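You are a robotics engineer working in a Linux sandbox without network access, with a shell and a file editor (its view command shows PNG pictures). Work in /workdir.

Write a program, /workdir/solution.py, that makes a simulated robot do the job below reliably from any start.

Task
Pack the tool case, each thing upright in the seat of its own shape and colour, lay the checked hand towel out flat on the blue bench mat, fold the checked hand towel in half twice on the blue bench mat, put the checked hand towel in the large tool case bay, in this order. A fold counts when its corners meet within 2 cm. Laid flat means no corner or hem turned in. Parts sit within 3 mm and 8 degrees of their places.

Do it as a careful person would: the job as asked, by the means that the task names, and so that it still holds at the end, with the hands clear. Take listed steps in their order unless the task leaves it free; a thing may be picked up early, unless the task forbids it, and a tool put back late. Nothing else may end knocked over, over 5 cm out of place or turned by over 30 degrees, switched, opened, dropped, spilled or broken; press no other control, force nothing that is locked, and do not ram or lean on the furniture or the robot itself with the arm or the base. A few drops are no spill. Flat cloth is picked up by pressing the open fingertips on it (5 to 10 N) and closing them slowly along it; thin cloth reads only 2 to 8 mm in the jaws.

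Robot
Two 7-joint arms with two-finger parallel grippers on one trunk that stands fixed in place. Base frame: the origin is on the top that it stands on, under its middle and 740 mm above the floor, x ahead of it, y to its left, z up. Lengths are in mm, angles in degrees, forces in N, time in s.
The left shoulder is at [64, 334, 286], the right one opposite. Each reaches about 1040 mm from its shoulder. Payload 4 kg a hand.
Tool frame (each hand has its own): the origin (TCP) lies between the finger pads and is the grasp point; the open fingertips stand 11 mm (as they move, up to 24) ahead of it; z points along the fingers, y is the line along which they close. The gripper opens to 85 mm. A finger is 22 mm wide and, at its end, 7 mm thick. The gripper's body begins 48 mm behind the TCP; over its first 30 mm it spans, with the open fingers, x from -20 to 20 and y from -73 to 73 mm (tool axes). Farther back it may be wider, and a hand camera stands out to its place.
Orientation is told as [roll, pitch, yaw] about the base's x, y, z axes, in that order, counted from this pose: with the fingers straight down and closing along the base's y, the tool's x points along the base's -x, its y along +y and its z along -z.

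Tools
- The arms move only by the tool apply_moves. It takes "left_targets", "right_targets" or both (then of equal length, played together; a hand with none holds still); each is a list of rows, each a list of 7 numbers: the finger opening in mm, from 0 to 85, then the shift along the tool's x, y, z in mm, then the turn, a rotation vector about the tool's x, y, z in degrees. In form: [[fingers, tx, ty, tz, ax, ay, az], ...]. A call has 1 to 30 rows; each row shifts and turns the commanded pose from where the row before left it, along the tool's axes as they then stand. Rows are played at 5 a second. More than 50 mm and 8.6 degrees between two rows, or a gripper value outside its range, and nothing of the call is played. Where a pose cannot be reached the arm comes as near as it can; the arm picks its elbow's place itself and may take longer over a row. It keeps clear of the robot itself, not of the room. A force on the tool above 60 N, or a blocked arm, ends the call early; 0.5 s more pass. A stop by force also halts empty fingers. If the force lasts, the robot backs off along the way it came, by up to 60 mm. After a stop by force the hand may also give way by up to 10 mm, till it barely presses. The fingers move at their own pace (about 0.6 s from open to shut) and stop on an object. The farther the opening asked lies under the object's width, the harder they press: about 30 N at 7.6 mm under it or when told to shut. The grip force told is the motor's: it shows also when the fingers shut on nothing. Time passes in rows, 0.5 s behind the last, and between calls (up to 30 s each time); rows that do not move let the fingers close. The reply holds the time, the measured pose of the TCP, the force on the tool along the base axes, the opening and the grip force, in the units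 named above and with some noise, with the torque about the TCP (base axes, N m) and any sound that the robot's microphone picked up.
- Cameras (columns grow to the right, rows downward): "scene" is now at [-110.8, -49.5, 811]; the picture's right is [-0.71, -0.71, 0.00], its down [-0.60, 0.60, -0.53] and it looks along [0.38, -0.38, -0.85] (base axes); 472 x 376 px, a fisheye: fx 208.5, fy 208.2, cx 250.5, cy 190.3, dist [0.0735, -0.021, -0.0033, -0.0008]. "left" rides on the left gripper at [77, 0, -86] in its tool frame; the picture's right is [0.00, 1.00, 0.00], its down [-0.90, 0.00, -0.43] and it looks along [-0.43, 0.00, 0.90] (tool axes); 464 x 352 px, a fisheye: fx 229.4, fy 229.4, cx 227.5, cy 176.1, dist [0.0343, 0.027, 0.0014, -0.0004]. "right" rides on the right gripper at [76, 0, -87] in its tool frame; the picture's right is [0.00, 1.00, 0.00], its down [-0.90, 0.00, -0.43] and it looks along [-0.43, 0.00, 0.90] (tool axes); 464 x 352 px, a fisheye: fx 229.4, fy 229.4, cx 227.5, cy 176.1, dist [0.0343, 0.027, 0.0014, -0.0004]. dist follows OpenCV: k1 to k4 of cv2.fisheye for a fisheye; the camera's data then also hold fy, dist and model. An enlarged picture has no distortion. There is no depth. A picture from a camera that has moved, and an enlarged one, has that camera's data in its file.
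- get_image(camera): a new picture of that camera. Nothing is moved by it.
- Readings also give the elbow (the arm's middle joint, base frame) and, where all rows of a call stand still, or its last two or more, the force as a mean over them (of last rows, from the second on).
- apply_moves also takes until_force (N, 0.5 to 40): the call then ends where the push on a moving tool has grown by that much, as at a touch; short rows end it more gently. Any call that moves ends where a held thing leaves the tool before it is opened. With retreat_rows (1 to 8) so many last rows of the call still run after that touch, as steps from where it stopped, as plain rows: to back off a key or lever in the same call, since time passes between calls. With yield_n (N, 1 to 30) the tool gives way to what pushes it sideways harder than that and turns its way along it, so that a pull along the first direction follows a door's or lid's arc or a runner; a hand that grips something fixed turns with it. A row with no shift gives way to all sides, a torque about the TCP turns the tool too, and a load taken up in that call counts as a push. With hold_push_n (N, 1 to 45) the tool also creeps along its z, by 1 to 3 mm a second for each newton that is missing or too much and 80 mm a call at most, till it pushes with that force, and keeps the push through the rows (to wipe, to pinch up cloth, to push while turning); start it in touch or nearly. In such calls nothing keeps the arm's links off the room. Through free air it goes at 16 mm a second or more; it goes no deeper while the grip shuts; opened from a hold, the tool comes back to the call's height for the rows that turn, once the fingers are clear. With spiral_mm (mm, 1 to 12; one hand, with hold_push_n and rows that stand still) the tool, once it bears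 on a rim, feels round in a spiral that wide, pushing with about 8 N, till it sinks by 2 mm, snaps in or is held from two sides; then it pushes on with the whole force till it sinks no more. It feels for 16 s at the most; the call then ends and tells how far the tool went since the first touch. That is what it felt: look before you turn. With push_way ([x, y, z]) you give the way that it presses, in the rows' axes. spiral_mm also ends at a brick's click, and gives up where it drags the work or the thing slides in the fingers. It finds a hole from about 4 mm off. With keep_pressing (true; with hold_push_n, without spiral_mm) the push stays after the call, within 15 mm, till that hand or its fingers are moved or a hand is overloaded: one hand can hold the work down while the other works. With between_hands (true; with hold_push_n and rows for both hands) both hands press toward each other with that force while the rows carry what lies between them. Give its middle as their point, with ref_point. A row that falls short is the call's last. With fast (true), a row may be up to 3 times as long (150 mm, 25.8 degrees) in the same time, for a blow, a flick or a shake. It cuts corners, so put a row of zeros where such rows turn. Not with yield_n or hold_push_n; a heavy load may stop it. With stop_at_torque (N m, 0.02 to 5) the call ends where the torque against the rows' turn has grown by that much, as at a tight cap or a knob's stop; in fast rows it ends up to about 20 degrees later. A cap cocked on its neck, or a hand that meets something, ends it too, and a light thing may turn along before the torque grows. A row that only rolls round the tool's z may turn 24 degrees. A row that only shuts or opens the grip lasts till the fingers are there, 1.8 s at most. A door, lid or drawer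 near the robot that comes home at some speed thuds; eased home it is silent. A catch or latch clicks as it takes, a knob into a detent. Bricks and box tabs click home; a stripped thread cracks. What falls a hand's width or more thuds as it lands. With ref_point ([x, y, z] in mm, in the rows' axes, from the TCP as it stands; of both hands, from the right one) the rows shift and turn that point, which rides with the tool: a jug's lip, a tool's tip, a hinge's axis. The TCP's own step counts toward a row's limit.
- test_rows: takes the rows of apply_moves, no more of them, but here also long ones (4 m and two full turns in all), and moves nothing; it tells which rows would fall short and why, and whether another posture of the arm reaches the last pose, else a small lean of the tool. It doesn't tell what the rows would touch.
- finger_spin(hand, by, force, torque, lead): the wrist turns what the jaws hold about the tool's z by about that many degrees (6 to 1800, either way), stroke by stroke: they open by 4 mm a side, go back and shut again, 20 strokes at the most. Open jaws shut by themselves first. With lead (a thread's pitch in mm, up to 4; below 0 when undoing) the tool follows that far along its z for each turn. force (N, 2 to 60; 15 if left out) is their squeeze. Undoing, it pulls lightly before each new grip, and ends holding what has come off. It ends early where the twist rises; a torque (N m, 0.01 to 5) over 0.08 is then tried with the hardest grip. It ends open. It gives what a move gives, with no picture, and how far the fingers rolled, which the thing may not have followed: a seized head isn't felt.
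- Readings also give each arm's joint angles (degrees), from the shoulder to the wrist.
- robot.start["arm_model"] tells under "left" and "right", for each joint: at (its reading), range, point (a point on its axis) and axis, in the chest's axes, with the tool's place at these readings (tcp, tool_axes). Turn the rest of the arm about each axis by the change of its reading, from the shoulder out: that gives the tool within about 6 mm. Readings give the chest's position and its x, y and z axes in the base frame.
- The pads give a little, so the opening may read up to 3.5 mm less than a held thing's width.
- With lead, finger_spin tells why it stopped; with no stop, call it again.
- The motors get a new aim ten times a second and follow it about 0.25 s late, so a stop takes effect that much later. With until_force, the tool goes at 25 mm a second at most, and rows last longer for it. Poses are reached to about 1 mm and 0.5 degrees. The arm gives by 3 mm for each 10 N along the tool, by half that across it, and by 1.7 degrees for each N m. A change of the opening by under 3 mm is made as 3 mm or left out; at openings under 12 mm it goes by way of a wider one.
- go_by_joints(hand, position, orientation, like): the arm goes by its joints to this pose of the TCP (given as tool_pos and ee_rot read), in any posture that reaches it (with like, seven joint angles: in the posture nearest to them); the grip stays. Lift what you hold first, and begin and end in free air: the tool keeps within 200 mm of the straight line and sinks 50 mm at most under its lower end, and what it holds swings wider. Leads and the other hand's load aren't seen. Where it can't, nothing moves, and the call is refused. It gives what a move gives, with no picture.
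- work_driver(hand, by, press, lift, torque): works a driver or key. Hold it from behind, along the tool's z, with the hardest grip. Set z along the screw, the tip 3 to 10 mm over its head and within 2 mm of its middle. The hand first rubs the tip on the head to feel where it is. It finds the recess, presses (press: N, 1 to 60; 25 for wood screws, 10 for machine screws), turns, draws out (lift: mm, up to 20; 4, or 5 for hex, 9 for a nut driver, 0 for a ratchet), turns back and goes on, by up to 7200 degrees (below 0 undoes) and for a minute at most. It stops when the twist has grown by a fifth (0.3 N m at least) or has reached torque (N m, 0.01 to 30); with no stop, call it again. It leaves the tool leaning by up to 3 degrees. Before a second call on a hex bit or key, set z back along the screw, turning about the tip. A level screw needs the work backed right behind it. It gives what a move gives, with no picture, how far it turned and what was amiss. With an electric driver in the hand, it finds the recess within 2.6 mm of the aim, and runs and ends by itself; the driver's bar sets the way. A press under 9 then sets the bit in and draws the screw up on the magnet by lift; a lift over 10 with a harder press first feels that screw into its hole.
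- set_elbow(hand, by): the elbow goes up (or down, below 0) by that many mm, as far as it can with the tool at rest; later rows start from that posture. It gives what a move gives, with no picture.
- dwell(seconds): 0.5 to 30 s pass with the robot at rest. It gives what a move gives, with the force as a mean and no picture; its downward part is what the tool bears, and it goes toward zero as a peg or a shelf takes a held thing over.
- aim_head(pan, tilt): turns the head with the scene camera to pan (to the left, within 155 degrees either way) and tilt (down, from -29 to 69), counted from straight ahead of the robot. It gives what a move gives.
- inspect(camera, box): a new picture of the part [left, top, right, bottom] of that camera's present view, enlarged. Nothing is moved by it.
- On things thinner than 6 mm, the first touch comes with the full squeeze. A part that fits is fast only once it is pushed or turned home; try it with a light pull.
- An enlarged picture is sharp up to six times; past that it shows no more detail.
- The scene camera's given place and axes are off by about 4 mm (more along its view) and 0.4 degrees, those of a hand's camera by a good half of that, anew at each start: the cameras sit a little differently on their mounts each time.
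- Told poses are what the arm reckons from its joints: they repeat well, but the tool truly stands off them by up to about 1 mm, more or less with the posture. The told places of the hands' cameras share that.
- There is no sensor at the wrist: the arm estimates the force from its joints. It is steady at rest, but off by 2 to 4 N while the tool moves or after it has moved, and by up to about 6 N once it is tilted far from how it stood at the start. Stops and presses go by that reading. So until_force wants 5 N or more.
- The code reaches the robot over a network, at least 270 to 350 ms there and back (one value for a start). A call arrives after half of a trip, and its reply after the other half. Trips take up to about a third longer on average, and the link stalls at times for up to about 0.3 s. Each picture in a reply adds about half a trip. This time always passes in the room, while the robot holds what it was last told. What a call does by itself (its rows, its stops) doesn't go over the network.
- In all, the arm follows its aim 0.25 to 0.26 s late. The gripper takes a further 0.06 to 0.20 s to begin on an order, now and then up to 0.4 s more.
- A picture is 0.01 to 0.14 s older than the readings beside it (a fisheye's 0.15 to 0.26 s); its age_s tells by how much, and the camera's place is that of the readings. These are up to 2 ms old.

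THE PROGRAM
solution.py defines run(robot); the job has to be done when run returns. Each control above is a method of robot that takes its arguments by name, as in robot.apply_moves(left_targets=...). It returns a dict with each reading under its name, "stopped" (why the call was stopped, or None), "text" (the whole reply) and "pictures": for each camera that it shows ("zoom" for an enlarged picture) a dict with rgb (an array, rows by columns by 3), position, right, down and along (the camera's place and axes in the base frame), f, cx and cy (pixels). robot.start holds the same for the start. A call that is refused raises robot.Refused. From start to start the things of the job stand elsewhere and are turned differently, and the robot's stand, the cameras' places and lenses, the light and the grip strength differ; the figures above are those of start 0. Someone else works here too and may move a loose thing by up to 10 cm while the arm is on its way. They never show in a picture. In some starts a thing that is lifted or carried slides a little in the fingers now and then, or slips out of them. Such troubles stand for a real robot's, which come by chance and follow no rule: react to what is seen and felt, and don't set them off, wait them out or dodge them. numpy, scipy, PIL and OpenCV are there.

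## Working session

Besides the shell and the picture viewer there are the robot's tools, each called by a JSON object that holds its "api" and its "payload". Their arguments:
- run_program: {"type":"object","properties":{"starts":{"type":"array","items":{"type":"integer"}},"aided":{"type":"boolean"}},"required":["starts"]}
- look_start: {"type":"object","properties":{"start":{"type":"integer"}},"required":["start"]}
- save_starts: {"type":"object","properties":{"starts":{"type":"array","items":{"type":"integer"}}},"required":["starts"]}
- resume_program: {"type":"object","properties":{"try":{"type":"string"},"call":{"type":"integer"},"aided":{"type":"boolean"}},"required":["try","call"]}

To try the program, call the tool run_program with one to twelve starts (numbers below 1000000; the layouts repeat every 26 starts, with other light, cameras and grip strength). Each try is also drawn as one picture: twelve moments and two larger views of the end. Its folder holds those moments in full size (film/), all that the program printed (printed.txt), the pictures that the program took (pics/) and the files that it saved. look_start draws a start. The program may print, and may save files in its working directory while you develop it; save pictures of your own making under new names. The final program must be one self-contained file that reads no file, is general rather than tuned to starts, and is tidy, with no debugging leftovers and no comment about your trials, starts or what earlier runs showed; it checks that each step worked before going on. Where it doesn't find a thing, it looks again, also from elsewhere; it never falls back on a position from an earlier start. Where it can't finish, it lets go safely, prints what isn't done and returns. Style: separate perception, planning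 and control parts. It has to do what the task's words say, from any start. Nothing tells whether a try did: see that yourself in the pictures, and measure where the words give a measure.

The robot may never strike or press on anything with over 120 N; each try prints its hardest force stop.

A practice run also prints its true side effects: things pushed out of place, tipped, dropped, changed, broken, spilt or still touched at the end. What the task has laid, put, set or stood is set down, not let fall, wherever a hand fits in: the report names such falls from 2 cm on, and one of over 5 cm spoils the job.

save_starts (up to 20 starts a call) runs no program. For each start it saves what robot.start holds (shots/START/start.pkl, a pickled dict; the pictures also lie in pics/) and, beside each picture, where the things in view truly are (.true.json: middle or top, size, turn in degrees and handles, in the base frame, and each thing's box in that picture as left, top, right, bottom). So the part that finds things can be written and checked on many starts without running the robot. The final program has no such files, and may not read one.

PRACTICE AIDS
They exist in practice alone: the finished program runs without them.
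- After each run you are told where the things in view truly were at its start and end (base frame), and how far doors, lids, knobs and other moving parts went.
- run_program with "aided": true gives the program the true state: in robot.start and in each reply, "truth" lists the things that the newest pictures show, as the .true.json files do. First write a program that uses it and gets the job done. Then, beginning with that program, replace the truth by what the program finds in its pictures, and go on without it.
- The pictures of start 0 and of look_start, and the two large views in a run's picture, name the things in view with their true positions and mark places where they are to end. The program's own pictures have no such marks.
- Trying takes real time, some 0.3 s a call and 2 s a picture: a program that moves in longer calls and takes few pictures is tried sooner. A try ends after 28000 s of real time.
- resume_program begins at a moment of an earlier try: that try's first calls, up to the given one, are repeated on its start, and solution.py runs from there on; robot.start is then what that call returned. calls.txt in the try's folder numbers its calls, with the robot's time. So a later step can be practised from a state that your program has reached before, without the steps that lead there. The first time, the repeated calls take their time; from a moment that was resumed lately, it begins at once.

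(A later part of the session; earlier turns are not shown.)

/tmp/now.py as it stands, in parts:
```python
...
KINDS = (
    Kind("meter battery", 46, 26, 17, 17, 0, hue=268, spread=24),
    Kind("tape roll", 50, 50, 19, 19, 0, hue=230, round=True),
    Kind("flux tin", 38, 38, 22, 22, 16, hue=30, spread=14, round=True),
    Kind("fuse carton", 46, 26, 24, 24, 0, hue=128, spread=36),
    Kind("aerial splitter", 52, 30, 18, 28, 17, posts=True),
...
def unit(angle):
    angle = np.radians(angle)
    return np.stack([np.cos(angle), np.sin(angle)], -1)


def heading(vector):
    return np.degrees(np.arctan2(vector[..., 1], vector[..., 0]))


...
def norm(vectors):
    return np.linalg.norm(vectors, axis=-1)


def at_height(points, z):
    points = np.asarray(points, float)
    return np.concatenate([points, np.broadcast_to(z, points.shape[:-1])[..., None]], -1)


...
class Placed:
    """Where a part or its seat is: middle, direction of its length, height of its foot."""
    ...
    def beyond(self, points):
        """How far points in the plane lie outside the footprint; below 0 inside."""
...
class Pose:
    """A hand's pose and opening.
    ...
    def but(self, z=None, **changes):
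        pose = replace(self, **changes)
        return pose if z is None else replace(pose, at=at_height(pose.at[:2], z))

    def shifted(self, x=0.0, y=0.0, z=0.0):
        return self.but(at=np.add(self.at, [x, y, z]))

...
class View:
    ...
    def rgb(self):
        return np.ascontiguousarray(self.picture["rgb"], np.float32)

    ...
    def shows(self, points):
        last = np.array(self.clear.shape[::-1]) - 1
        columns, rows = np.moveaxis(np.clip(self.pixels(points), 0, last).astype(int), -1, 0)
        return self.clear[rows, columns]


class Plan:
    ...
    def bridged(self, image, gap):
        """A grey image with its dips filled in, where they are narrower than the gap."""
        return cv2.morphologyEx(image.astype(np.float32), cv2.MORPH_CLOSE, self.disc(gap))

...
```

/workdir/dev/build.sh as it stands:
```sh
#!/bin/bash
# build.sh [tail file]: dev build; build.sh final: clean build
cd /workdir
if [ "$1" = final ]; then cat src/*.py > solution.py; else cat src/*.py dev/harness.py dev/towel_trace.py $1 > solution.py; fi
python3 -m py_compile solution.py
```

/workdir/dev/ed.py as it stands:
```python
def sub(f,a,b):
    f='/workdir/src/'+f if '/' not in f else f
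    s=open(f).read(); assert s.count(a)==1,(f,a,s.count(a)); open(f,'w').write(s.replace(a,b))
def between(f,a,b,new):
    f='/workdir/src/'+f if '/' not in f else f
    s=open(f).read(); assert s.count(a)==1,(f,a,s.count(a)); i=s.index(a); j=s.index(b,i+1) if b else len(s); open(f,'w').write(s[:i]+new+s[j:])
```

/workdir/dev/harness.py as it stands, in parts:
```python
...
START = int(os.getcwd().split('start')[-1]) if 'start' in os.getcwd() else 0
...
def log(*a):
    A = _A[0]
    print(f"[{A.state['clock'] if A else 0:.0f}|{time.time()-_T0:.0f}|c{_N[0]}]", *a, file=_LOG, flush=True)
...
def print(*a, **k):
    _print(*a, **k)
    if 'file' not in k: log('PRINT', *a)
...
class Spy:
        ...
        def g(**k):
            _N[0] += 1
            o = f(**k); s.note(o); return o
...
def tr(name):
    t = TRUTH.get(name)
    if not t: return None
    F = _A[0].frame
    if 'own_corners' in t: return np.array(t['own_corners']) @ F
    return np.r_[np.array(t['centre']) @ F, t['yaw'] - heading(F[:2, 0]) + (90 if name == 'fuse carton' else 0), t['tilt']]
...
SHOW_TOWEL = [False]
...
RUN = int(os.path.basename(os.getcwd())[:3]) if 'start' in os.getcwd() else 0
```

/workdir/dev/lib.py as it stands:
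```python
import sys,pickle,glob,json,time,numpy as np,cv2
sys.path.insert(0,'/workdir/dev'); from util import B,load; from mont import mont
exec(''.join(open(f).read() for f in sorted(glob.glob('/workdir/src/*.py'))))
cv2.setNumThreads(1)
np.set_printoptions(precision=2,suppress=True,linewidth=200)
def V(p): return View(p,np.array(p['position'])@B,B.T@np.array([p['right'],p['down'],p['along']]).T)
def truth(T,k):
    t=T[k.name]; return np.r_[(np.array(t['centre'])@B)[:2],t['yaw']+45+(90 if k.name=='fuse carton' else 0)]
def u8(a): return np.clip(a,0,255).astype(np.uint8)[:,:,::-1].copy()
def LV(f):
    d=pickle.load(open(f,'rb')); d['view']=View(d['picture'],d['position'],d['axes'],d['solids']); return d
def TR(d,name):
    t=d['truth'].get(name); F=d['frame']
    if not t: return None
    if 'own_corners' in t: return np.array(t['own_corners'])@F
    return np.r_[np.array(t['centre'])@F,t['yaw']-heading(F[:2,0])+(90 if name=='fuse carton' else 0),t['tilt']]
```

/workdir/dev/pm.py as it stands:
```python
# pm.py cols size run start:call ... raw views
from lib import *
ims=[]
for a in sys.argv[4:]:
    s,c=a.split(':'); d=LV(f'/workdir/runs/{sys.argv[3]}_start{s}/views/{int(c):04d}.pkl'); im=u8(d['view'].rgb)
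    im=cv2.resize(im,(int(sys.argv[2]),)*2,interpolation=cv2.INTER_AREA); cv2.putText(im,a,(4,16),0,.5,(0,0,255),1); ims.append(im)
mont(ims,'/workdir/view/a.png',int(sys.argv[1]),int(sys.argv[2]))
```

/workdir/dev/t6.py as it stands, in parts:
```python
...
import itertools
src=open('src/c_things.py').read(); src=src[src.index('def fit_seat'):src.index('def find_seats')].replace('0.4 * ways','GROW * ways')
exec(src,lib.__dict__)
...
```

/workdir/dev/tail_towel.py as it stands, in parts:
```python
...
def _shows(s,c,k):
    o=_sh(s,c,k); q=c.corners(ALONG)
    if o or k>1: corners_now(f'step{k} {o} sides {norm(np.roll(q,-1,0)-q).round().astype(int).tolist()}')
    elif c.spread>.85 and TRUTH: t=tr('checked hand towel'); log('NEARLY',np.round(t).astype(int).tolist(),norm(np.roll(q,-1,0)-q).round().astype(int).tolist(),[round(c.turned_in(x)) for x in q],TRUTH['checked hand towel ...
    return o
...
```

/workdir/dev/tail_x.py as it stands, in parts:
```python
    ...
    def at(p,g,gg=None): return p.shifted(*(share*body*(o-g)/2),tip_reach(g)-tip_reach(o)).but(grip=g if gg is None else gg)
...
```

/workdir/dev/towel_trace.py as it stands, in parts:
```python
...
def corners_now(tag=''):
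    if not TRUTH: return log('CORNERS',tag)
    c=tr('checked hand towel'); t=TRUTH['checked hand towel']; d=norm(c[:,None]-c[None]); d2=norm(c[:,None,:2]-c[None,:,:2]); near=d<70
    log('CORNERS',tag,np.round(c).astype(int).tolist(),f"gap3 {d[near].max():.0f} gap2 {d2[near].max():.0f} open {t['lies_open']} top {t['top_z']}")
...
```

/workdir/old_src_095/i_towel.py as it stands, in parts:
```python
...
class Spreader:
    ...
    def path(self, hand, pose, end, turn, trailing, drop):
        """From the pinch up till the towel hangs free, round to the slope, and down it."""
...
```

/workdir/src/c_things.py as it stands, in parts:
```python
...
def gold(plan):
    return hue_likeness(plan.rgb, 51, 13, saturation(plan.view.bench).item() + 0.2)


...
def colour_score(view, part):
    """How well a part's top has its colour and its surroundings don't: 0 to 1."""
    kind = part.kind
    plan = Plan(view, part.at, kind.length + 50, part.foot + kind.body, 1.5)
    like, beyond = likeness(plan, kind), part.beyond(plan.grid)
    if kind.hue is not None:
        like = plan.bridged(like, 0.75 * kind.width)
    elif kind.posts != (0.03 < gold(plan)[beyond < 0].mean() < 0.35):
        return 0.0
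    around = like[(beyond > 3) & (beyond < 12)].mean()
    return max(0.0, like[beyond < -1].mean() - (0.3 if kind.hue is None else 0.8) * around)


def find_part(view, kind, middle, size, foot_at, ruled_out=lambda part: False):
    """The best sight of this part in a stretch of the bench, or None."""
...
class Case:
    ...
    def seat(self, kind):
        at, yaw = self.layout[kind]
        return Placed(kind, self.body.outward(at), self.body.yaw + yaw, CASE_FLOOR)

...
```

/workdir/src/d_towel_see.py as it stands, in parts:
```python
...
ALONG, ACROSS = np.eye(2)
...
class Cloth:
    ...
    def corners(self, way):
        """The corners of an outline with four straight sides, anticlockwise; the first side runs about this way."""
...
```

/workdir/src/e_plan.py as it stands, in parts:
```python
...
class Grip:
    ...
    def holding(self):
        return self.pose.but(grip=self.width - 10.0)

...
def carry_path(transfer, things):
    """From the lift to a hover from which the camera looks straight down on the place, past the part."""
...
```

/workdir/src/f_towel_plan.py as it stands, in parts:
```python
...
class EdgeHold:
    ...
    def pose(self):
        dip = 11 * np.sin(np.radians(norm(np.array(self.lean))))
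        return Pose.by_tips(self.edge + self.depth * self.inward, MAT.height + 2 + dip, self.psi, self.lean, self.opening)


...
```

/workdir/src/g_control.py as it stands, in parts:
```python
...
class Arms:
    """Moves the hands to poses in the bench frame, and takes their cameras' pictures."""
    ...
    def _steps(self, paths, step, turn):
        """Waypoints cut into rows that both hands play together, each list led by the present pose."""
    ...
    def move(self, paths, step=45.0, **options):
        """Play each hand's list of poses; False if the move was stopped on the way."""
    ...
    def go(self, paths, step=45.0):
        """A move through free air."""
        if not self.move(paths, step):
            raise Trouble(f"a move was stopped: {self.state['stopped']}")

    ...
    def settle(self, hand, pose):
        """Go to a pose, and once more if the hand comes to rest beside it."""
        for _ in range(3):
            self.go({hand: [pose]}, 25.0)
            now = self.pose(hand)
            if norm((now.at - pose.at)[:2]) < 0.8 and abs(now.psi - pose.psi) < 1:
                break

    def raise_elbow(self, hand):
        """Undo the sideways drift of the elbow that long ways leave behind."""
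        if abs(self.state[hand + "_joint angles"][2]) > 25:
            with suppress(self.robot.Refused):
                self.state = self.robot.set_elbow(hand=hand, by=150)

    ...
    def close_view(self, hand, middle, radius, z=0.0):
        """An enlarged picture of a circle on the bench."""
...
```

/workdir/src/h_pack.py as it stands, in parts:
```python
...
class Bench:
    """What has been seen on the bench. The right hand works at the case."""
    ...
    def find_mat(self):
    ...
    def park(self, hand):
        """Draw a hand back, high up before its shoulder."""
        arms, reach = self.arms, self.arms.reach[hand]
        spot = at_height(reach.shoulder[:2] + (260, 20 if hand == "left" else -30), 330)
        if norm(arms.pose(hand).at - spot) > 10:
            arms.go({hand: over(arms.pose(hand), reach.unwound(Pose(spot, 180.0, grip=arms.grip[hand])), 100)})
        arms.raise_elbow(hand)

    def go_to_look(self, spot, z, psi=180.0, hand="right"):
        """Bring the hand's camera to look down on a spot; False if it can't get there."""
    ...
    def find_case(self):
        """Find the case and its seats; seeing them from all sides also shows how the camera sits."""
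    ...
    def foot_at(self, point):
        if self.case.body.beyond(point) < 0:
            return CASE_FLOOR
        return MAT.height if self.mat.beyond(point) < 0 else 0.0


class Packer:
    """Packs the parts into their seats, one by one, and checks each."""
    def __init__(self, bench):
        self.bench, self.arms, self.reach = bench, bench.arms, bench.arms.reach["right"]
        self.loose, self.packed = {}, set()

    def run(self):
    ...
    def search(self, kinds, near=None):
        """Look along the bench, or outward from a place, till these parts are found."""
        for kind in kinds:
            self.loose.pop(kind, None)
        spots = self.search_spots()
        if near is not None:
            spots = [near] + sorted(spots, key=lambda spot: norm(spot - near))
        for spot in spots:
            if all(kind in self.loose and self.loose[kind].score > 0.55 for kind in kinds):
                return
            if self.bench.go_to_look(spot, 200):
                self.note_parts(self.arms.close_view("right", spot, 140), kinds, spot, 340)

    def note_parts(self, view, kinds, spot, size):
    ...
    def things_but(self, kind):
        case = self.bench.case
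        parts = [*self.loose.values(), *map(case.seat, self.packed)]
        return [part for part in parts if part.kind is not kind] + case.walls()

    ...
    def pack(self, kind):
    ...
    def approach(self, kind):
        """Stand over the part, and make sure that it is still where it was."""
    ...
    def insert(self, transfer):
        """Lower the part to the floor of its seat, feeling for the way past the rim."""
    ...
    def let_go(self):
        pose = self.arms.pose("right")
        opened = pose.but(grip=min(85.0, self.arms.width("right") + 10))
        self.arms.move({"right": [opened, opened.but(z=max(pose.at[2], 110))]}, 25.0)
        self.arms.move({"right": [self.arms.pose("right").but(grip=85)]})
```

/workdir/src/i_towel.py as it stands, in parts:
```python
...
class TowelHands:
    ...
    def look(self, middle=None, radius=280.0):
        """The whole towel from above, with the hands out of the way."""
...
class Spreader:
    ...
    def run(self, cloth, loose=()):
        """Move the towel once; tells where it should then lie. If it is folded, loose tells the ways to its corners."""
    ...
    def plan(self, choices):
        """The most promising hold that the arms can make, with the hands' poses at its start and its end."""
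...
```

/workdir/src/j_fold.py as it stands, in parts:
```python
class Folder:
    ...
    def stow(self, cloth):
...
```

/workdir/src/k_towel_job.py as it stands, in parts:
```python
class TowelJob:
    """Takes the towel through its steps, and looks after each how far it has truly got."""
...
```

```bash
cd /workdir; grep -n "mount_error\|find_seats\|find_large" runs/019_start1/log.txt | head -8 | cut -c1-330; sed -n '/c6[6-9]\]/,/c84\]/p' runs/019_start1/log.txt | cut -c1-220 | head -34
```

```text
2:[1|2|c2]   find_large bench mat [ 338. -262.] yaw 135.0 foot 0.0 s0.91
18:[41|34|c27]   mount_error ([-1.96, -0.6, -2.23, 0.14, 0.02, 0.22], [('battery', [897.6, -20.3]), ('splitter', [763.0, -161.9]), ('finder', [904.8, 86.4]), ('adaptor', [899.2, -72.1])])
75:[134|121|c84]   find_large tool case [842.   10.1] yaw 0.0 foot 0.0 s0.61 TRUE [840.1  11.2  18.   -0.3   0. ] err [ 1.9 -1.2] 0.3
77:[134|122|c84]   find_seats [('finder', [906.5, 87.0], 0.29), ('roll', [964.1, 26.2], 0.29), ('battery', [896.8, -18.1], 0.34), ('carton', [971.4, 91.3], 0.29), ('tin', [967.9, -34.1], 0.28), ('reel', [967.4, -82.6], 0.28), ('adaptor', [898.1, -71.6], 0.35), ('splitter', [899.0, 26.6], 0.39)]
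114:[192|174|c119]   find_large tool case [891.3  -8.7] yaw 90.0 foot 0.0 s0.55 TRUE [840.1  11.2  18.   -0.3   0. ] err [ 51.1 -19.9] -89.7
116:[192|175|c119]   find_seats [('finder', [905.9, 86.8], 0.3), ('roll', [963.9, 26.5], 0.3), ('battery', [896.0, -20.2], 0.34), ('carton', [972.3, 92.0], 0.31), ('tin', [968.0, -34.2], 0.29), ('reel', [967.4, -82.8], 0.28), ('adaptor', [897.9, -71.9], 0.37), ('splitter', [992.3, -182.2], 0.21)]
137:[229|216|c139]   find_large tool case [846.1   3.8] yaw 0.0 foot 0.0 s0.58 TRUE [840.1  11.2  18.   -0.3   0. ] err [ 6.  -7.5] 0.3
139:[229|216|c139]   find_seats [('finder', [904.4, 86.9], 0.31), ('roll', [964.2, 26.6], 0.31), ('battery', [897.1, -20.2], 0.35), ('carton', [972.5, 92.4], 0.32), ('tin', [967.7, -33.7], 0.32), ('reel', [967.4, -81.8], 0.31), ('adaptor', [898.1, -71.6], 0.41)]
[104|92|c66] approach<pack r [ 724.7 -169.8  117.6  146.6   -0.1    0.3   85. ] e[ 0.8  1.4 -1.2  0.3] w85.0 gf0.1 F[ 0.4 -0.6 -0.1] j[-44, 32, -2, 101, 1, 47, -37] 
[105|95|c68] view approach<pack right
[105|96|c68]   find_part aerial splitter [ 724.  -171.7] yaw 56.0 foot 5.0 s0.75 TRUE [ 722.5 -171.3   14.    56.7    0. ] err [ 1.5 -0.4] -0.7
[108|98|c69] settle<take r [ 723.8 -173.    66.3  145.7   -0.1   -0.1   66. ] e[-0.3 -1.3  0.5 -0.3] w66.3 gf0.0 F[ 1.1 -1.2 -0.7] j[-43, 37, -1, 104, 1, 39, -38] 
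[109|99|c70] settle<take r [ 724.1 -171.7   66.7  146.2   -0.1   -0.1   66. ] e[ 0.  -0.1  0.9  0.2] w66.3 gf0.0 F[ 1.4 -1.7 -1.7] j[-43, 37, -1, 104, 1, 39, -38] 
[112|101|c71] take<pack r [ 724.5 -171.9   32.3  146.2   -0.2   -0.1   66. ] e[ 0.5 -0.3 -1.5  0.2] w66.3 gf0.0 F[ 1.4 -1.6  1.1] j[-43, 41, -1, 105, 1, 34, -38] 
[113|102|c72] take<pack r [ 723.6 -171.7   33.6  145.7    0.4   -0.1   42. ] e[-0.5  0.  -0.2 -0.3] w51.9 gf35.4 F[ 1.3 -1.1  0.2] j[-43, 41, -1, 106, 1, 33, -38] 
[115|105|c73] take<pack r [ 701.5 -161.5   73.9  179.3   -0.1    0.1   42. ] e[ 0.5 -0.2  0.1 -0.1] w51.9 gf35.2 F[ 0.9 -2.2 -0.2] j[-49, 35, -11, 108, 10, 38, -14] 
[117|109|c75] view aim_at_seat<pack right
[117|109|c75]   fit_seat aerial splitter [ 764.6 -169.3] yaw -83.7 foot 5.0 s0.19 TRUE [ 699.9 -161.3   55.    89.7    0. ] err [64.7 -8. ] 6.6
[121|112|c76] put_by<pack r [485.4  82.   56.7 179.7  -0.2   0.   42. ] e[-1.6 -0.8 -0.1  0.3] w51.9 gf35.4 F[ 1.8 -0.6  0.8] j[1, 31, -8, 124, 10, 26, -62] 
[122|113|c77] settle<lower r [487.   82.6  49.3 179.7   0.3  -0.1  42. ] e[ 0.  -0.3  0.5  0.3] w51.9 gf35.1 F[ 1.9 -1.4  1.5] j[2, 32, -7, 124, 10, 24, -63] 
[125|115|c78] lower<put_by r [487.3  83.1  36.2 179.2  -0.1   0.   42. ] e[ 0.4  0.2  5.4 -0.2] w51.9 gf35.3 F[ 0.7 -0.4  2.6] j[2, 34, -7, 125, 10, 22, -63] stopped in row 11 (right hand): the force on the tool changed 
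[125|115|c78]   lower contact 4.4
[127|116|c79] release<put_by r [487.5  83.1  81.4 179.2  -0.1   0.   58. ] e[ 0.1 -0.   0.2  0. ] w58.1 gf0.0 F[ 1.6 -1.  -0.2] j[0, 27, -9, 123, 8, 31, -61] 
[131|119|c81] go_to_look<find_case_again r [691.3 -58.8 329.3 270.1   0.2   0.1  58. ] e[-0.7 -0.9 -0.7  0.1] w58.1 gf0.0 F[ 1.2 -0.5 -0.7] j[-48, 20, -30, 81, 10, 82, 63] 
[133|119|c82] elbow right [-48.  20. -30.  81.  10.  82.  63.] [-30.  18.  -4.  81.   1.  81.  71.] [691.3 -58.8 329.3 270.    0.2   0.   58. ]
[134|121|c84] view find_case_again<pack right
```

```bash
cd /workdir; python3 - <<'E'
import glob,re,collections,ast
C=collections.Counter(); bad=[]; S=set()
for f in sorted(glob.glob('runs/*/log.txt')):
    n=int(f[5:8])
    if n<21: continue
    for l in open(f):
        if 'mount_error' in l:
            e,s=ast.literal_eval(l.split('mount_error ')[1]); C[len(s)]+=1; S.add(int(f.split('start')[1].split('/')[0]))
            if len(s)<8 or min(p[0] for _,p in s)<850: bad.append((f,len(s)))
            break
print(C,bad,sorted(S))
E
cd dev; python3 pm.py 3 500 019 $(grep -h "view search" ../runs/019_start15/log.txt | head -3 | sed 's/.*|c\([0-9]*\)\].*/15:\1/')
```

```text
Counter({8: 90}) [] [0, 1, 2, 3, 4, 5, 6, 7, 8, 9, 10, 11, 12, 13, 15, 16, 17, 18, 19, 20]
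```

View /workdir/view/a.png

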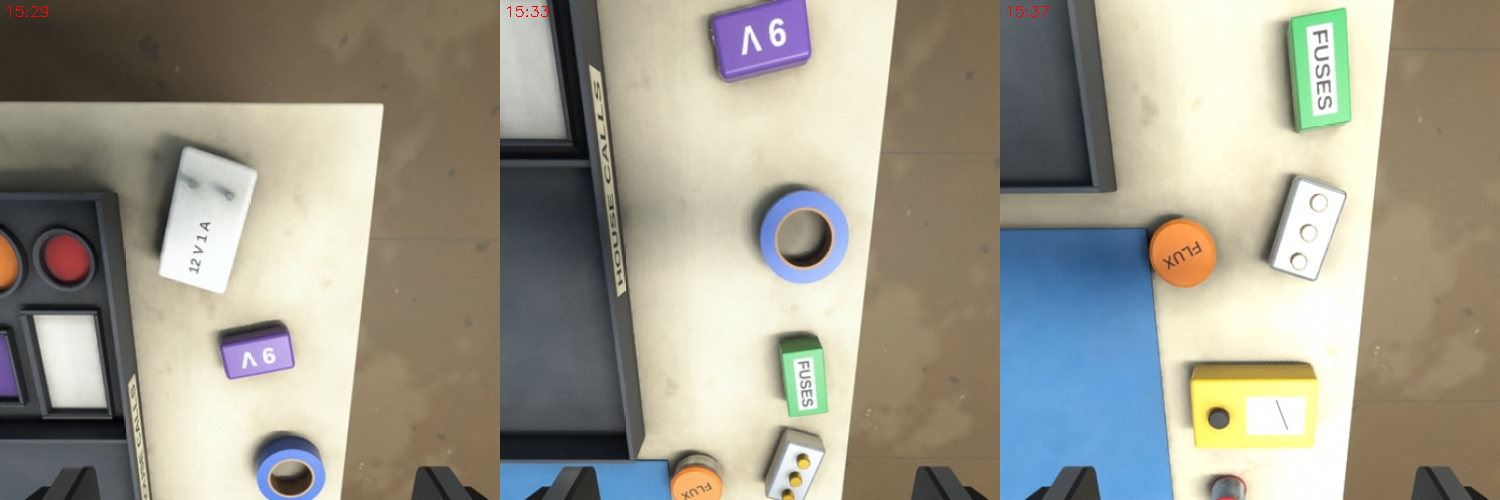

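```bash
cd /workdir; cp -r src old_src_116; python3 - <<'E'
import sys; sys.path.insert(0,'dev')
from ed import *
sub('src/c_things.py','''    if kind.hue is not None:
        like = plan.bridged(like, 0.75 * kind.width)
    elif kind.posts != (0.03 < gold(plan)[beyond < 0].mean() < 0.35):
        return 0.0
''','''    glaring = np.median(plan.rgb[beyond < 0].min(-1)) > 238  # then gold looks white
    if kind.hue is not None:
        like = plan.bridged(like, 0.75 * kind.width)
    elif kind.posts != (0.03 < gold(plan)[beyond < 0].mean() < 0.35) and not (kind.posts and glaring):
        return 0.0
''')
sub('src/h_pack.py','''        self.loose, self.packed = {}, set()
''','''        self.loose, self.packed, self.searches = {}, set(), 0
''')
sub('src/h_pack.py','''        for spot in spots:
            if all(kind in self.loose and self.loose[kind].score > 0.55 for kind in kinds):
                return
            if self.bench.go_to_look(spot, 200):
                self.note_parts(self.arms.close_view("right", spot, 140), kinds, spot, 340)
''','''        psi = (180.0, 230.0, 130.0)[self.searches % 3]
        self.searches += 1
        for spot in spots:
            if all(kind in self.loose and self.loose[kind].score > 0.55 for kind in kinds):
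                return
            if self.bench.go_to_look(spot, 200, psi):
                self.note_parts(self.arms.close_view("right", spot, 140), kinds, spot, 340)
''')
E
cd dev; python3 - <<'E'
from lib import *
import glob
for f in sorted(glob.glob('/workdir/runs/019_start15/views/*.pkl'))[5:14]:
    d=LV(f)
    if 'search' not in d['who']: continue
    p=find_part(d['view'],KINDS[4],d['args'][1],340,lambda a:0.)
    print(f[-8:],p and (p.at,round(p.score,2)),TR(d,'aerial splitter'))
E
cat > /workdir/dev/tail_drop.py <<'E'
def begin(robot):
    arms=Arms(robot); bench=Bench(arms); bench.find_mat(); bench.park('left'); bench.find_case()
    return arms,bench
_sh=TowelJob.shows
def _shows(s,c,k):
    o=_sh(s,c,k); q=c.corners(ALONG)
    if o or k>1: corners_now(f'step{k} {o} sides {norm(np.roll(q,-1,0)-q).round().astype(int).tolist()}')
    return o
TowelJob.shows=_shows
def round_views(P,kind,at,tag):
    arms,bench=P.arms,P.bench; n=[]
    for psi,off,z in ((180,0,110),(45,125,85),(135,125,85),(225,125,85),(315,125,85)):
        psi+=heading(at-P.reach.shoulder[:2])
        if bench.go_to_look(at+(76-off)*unit(psi),z,psi): arms.close_view('right',at,75,20); n.append(_N[0])
    log('SAMPLE',tag,kind.name,n,tr(kind.name),TRUTH[kind.name].get('foot_top_z'))
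    return n
def dev(robot):
    arms,bench=begin(robot); J=TowelJob(bench); n=[0]; st=J.step
    def step(c,a):
        n[0]+=1
        if (n[0]>11 and J.done==0) or J.done==4: raise KeyError('enough')
        return st(c,a)
    J.step=step
    try: J.run()
    except (Trouble,KeyError) as t: print(t,J.done,n[0])
    SHOW_TOWEL[0]=False
    bench.park('left'); bench.park('right')
    P=Packer(bench); rng=np.random.default_rng(START+RUN*100); wanted=list(KINDS); P.search(wanted); samples=[]
    spots=[(600,-70),(600,30),(600,130),(500,-85),(400,-85)]
    while wanted:
        kind=min(wanted,key=P.awkwardness); wanted.remove(kind)
        for attempt in range(2):
          try:
            if kind not in P.loose: P.search([kind])
            arms.raise_elbow('right'); t=P.approach(kind); g=t.grip
            arms.settle('right',g.pose.shifted(z=kind.height+4)); arms.move({'right':[g.pose]},4.,until_force=12); arms.go({'right':[g.holding()]*2})
            things=P.things_but(kind); path=carry_path(t,things); onmat=attempt==1 and spots and kind is not KINDS[1]
            if onmat:
                s=np.array(spots.pop(0),float); psi=g.pose.psi if 110<g.pose.psi<250 else 180.
                lean0=np.array(g.pose.lean)@unit(g.pose.psi); lean=lean0+(60 if lean0<=-5 or rng.random()<.5 else -60)
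                p=Pose(at_height(s,55),psi,np.clip(lean,-60,55)*unit(psi),g.width-10)
                arms.go({'right':[path[0].shifted(z=30),p.but(z=110),p]},30.); arms.move({'right':[p.but(z=25)]},4.,until_force=7)
                q=arms.pose('right').but(grip=min(85,g.width+12)); arms.go({'right':[q,q,q,q.shifted(z=60)]}); where=s
            else:
                line=arms._steps({'right':path+[t.pose().but(z=path[-1].at[2])]},35.,8.)['right'][1:]
                ok=[i for i,p in enumerate(line) if i>1 and bench.case.body.beyond(p.at[:2])<25] or [len(line)-1]
                i=rng.choice(ok); rows=line[:i]+[p.but(grip=min(85,g.width+7)) for p in (line[i:]+[line[-1]]*3)[:4]]
                arms.move({'right':rows},50.); where=arms.pose('right').at[:2]
            P.let_go(); P.loose.pop(kind,None)
            bench.go_to_look(where,200); arms.close_view('right',where,170,20); w=_N[0]
            x=tr(kind.name); v=round_views(P,kind,x[:2]+rng.normal(0,5,2),'mat' if onmat else 'drop'); x=tr(kind.name)
            samples.append(dict(kind=kind.name,wide=w,views=v,truth=x,where=where,onmat=bool(onmat),mat=(bench.mat.at,bench.mat.yaw),case=(bench.case.body.at,bench.case.body.yaw),
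                seats={k.name:(bench.case.seat(k).at,bench.case.seat(k).yaw) for k in bench.case.layout},packed=[k.name for k in P.packed],loose={k.name:(p.at,p.yaw,p.foot) for k,p in P.loose.items()}))
            pickle.dump(samples,open('samples.pkl','wb'))
            foot=x[2]-kind.height/2
            if x[4]>3 or foot>7 or foot<-3:
                P.loose[kind]=Placed(replace(kind,length=kind.length+10,height=45,round=True),x[:2]); break
            P.loose[kind]=Placed(kind,x[:2],x[3],bench.foot_at(x[:2]),.9)
            if attempt==1 or rng.random()<.45:
                for _ in range(2):
                    if kind not in P.packed: P.pack(kind)
                break
          except Trouble as e:
            print(kind.name,e); P.let_go(); break
    SHOW_TOWEL[0]=True
    if J.done==4 and all(bench.case.body.beyond(tr(k.name)[:2])>0 or tr(k.name)[0]>855 for k in KINDS):
        c=J.hands.look(bench.mat.at,200.)
        if J.shows(c,4): J.shows(J.hands.look(J.folder.stow(c),140.),5)
E
cd /workdir; dev/build.sh dev/tail_drop.py && echo ok; grep -n "def look" -A32 src/i_towel.py
```

```text
0029.pkl None [ 654.   -217.3    14.    -16.83    0.  ]
0033.pkl None [ 654.   -217.3    14.    -16.83    0.  ]
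0037.pkl (array([ 655.57, -217.81]), np.float32(0.77)) [ 654.   -217.3    14.    -16.83    0.  ]
0041.pkl (array([ 544.09, -196.82]), np.float32(0.61)) [ 654.   -217.3    14.    -16.83    0.  ]
0045.pkl None [ 654.   -217.3    14.    -16.83    0.  ]
0049.pkl None [ 654.   -217.3    14.    -16.83    0.  ]
0053.pkl None [ 654.   -217.3    14.    -16.83    0.  ]
ok
24:    def look(self, middle=None, radius=280.0):
25-        """The whole towel from above, with the hands out of the way."""
26-        self.bench.park("left")
27-        for _ in range(4):
28-            if middle is None:
29-                middle, radius = self.find()
30-            psi, cloth = 270 if radius > 180 else 180, None
31-            spot = np.minimum(middle + 0.2 * radius * unit(psi), [np.inf, self.far_side - 110])
32-            if self.bench.go_to_look(spot, 340, psi):
33-                view = self.arms.close_view("right", middle, radius + 20)
34-                cloth = Cloth.find(view, middle, 2 * radius + 120, self.bench.mat)
35-            if cloth and cloth.whole:
36-                self.far_side = max(self.far_side, cloth.outline[:, 1].max() - 40)
37-                return cloth
38-            middle, radius = (cloth.middle, min(300.0, radius + 60)) if cloth else (None, None)
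39-        raise Trouble("the towel can't be seen whole")
40-
41-    def pinch_pose(self, pinch, flip=0):
42-        z = self.bench.foot_at(pinch.at) + tip_reach(pinch.opening) + 2
43-        return Pose(at_height(pinch.at, z), pinch.ridge + flip, grip=pinch.opening)
44-
45-    def has_room(self, pose):
46-        points = pose.at + np.vstack(hand_solids(pose.grip)) @ pose.axes().T
47-        things = self.bench.case.walls() + [self.bench.case.seat(kind) for kind in self.bench.case.layout]
48-        return max(points[:, 1].max(), pose.at[1] + 60) < self.far_side and clearance(pose, things) > 3
49-
50-    def hover(self, poses):
51-        """The right hand goes first, since it stands over the towel."""
52-        arms = self.arms
53-        poses = {hand: arms.reach[hand].unwound(pose) for hand, pose in poses.items()}
54-        arms.go({"right": [poses["right"].backed(90)]})
55-        arms.raise_elbow("right")
56-        if "left" in poses:
```

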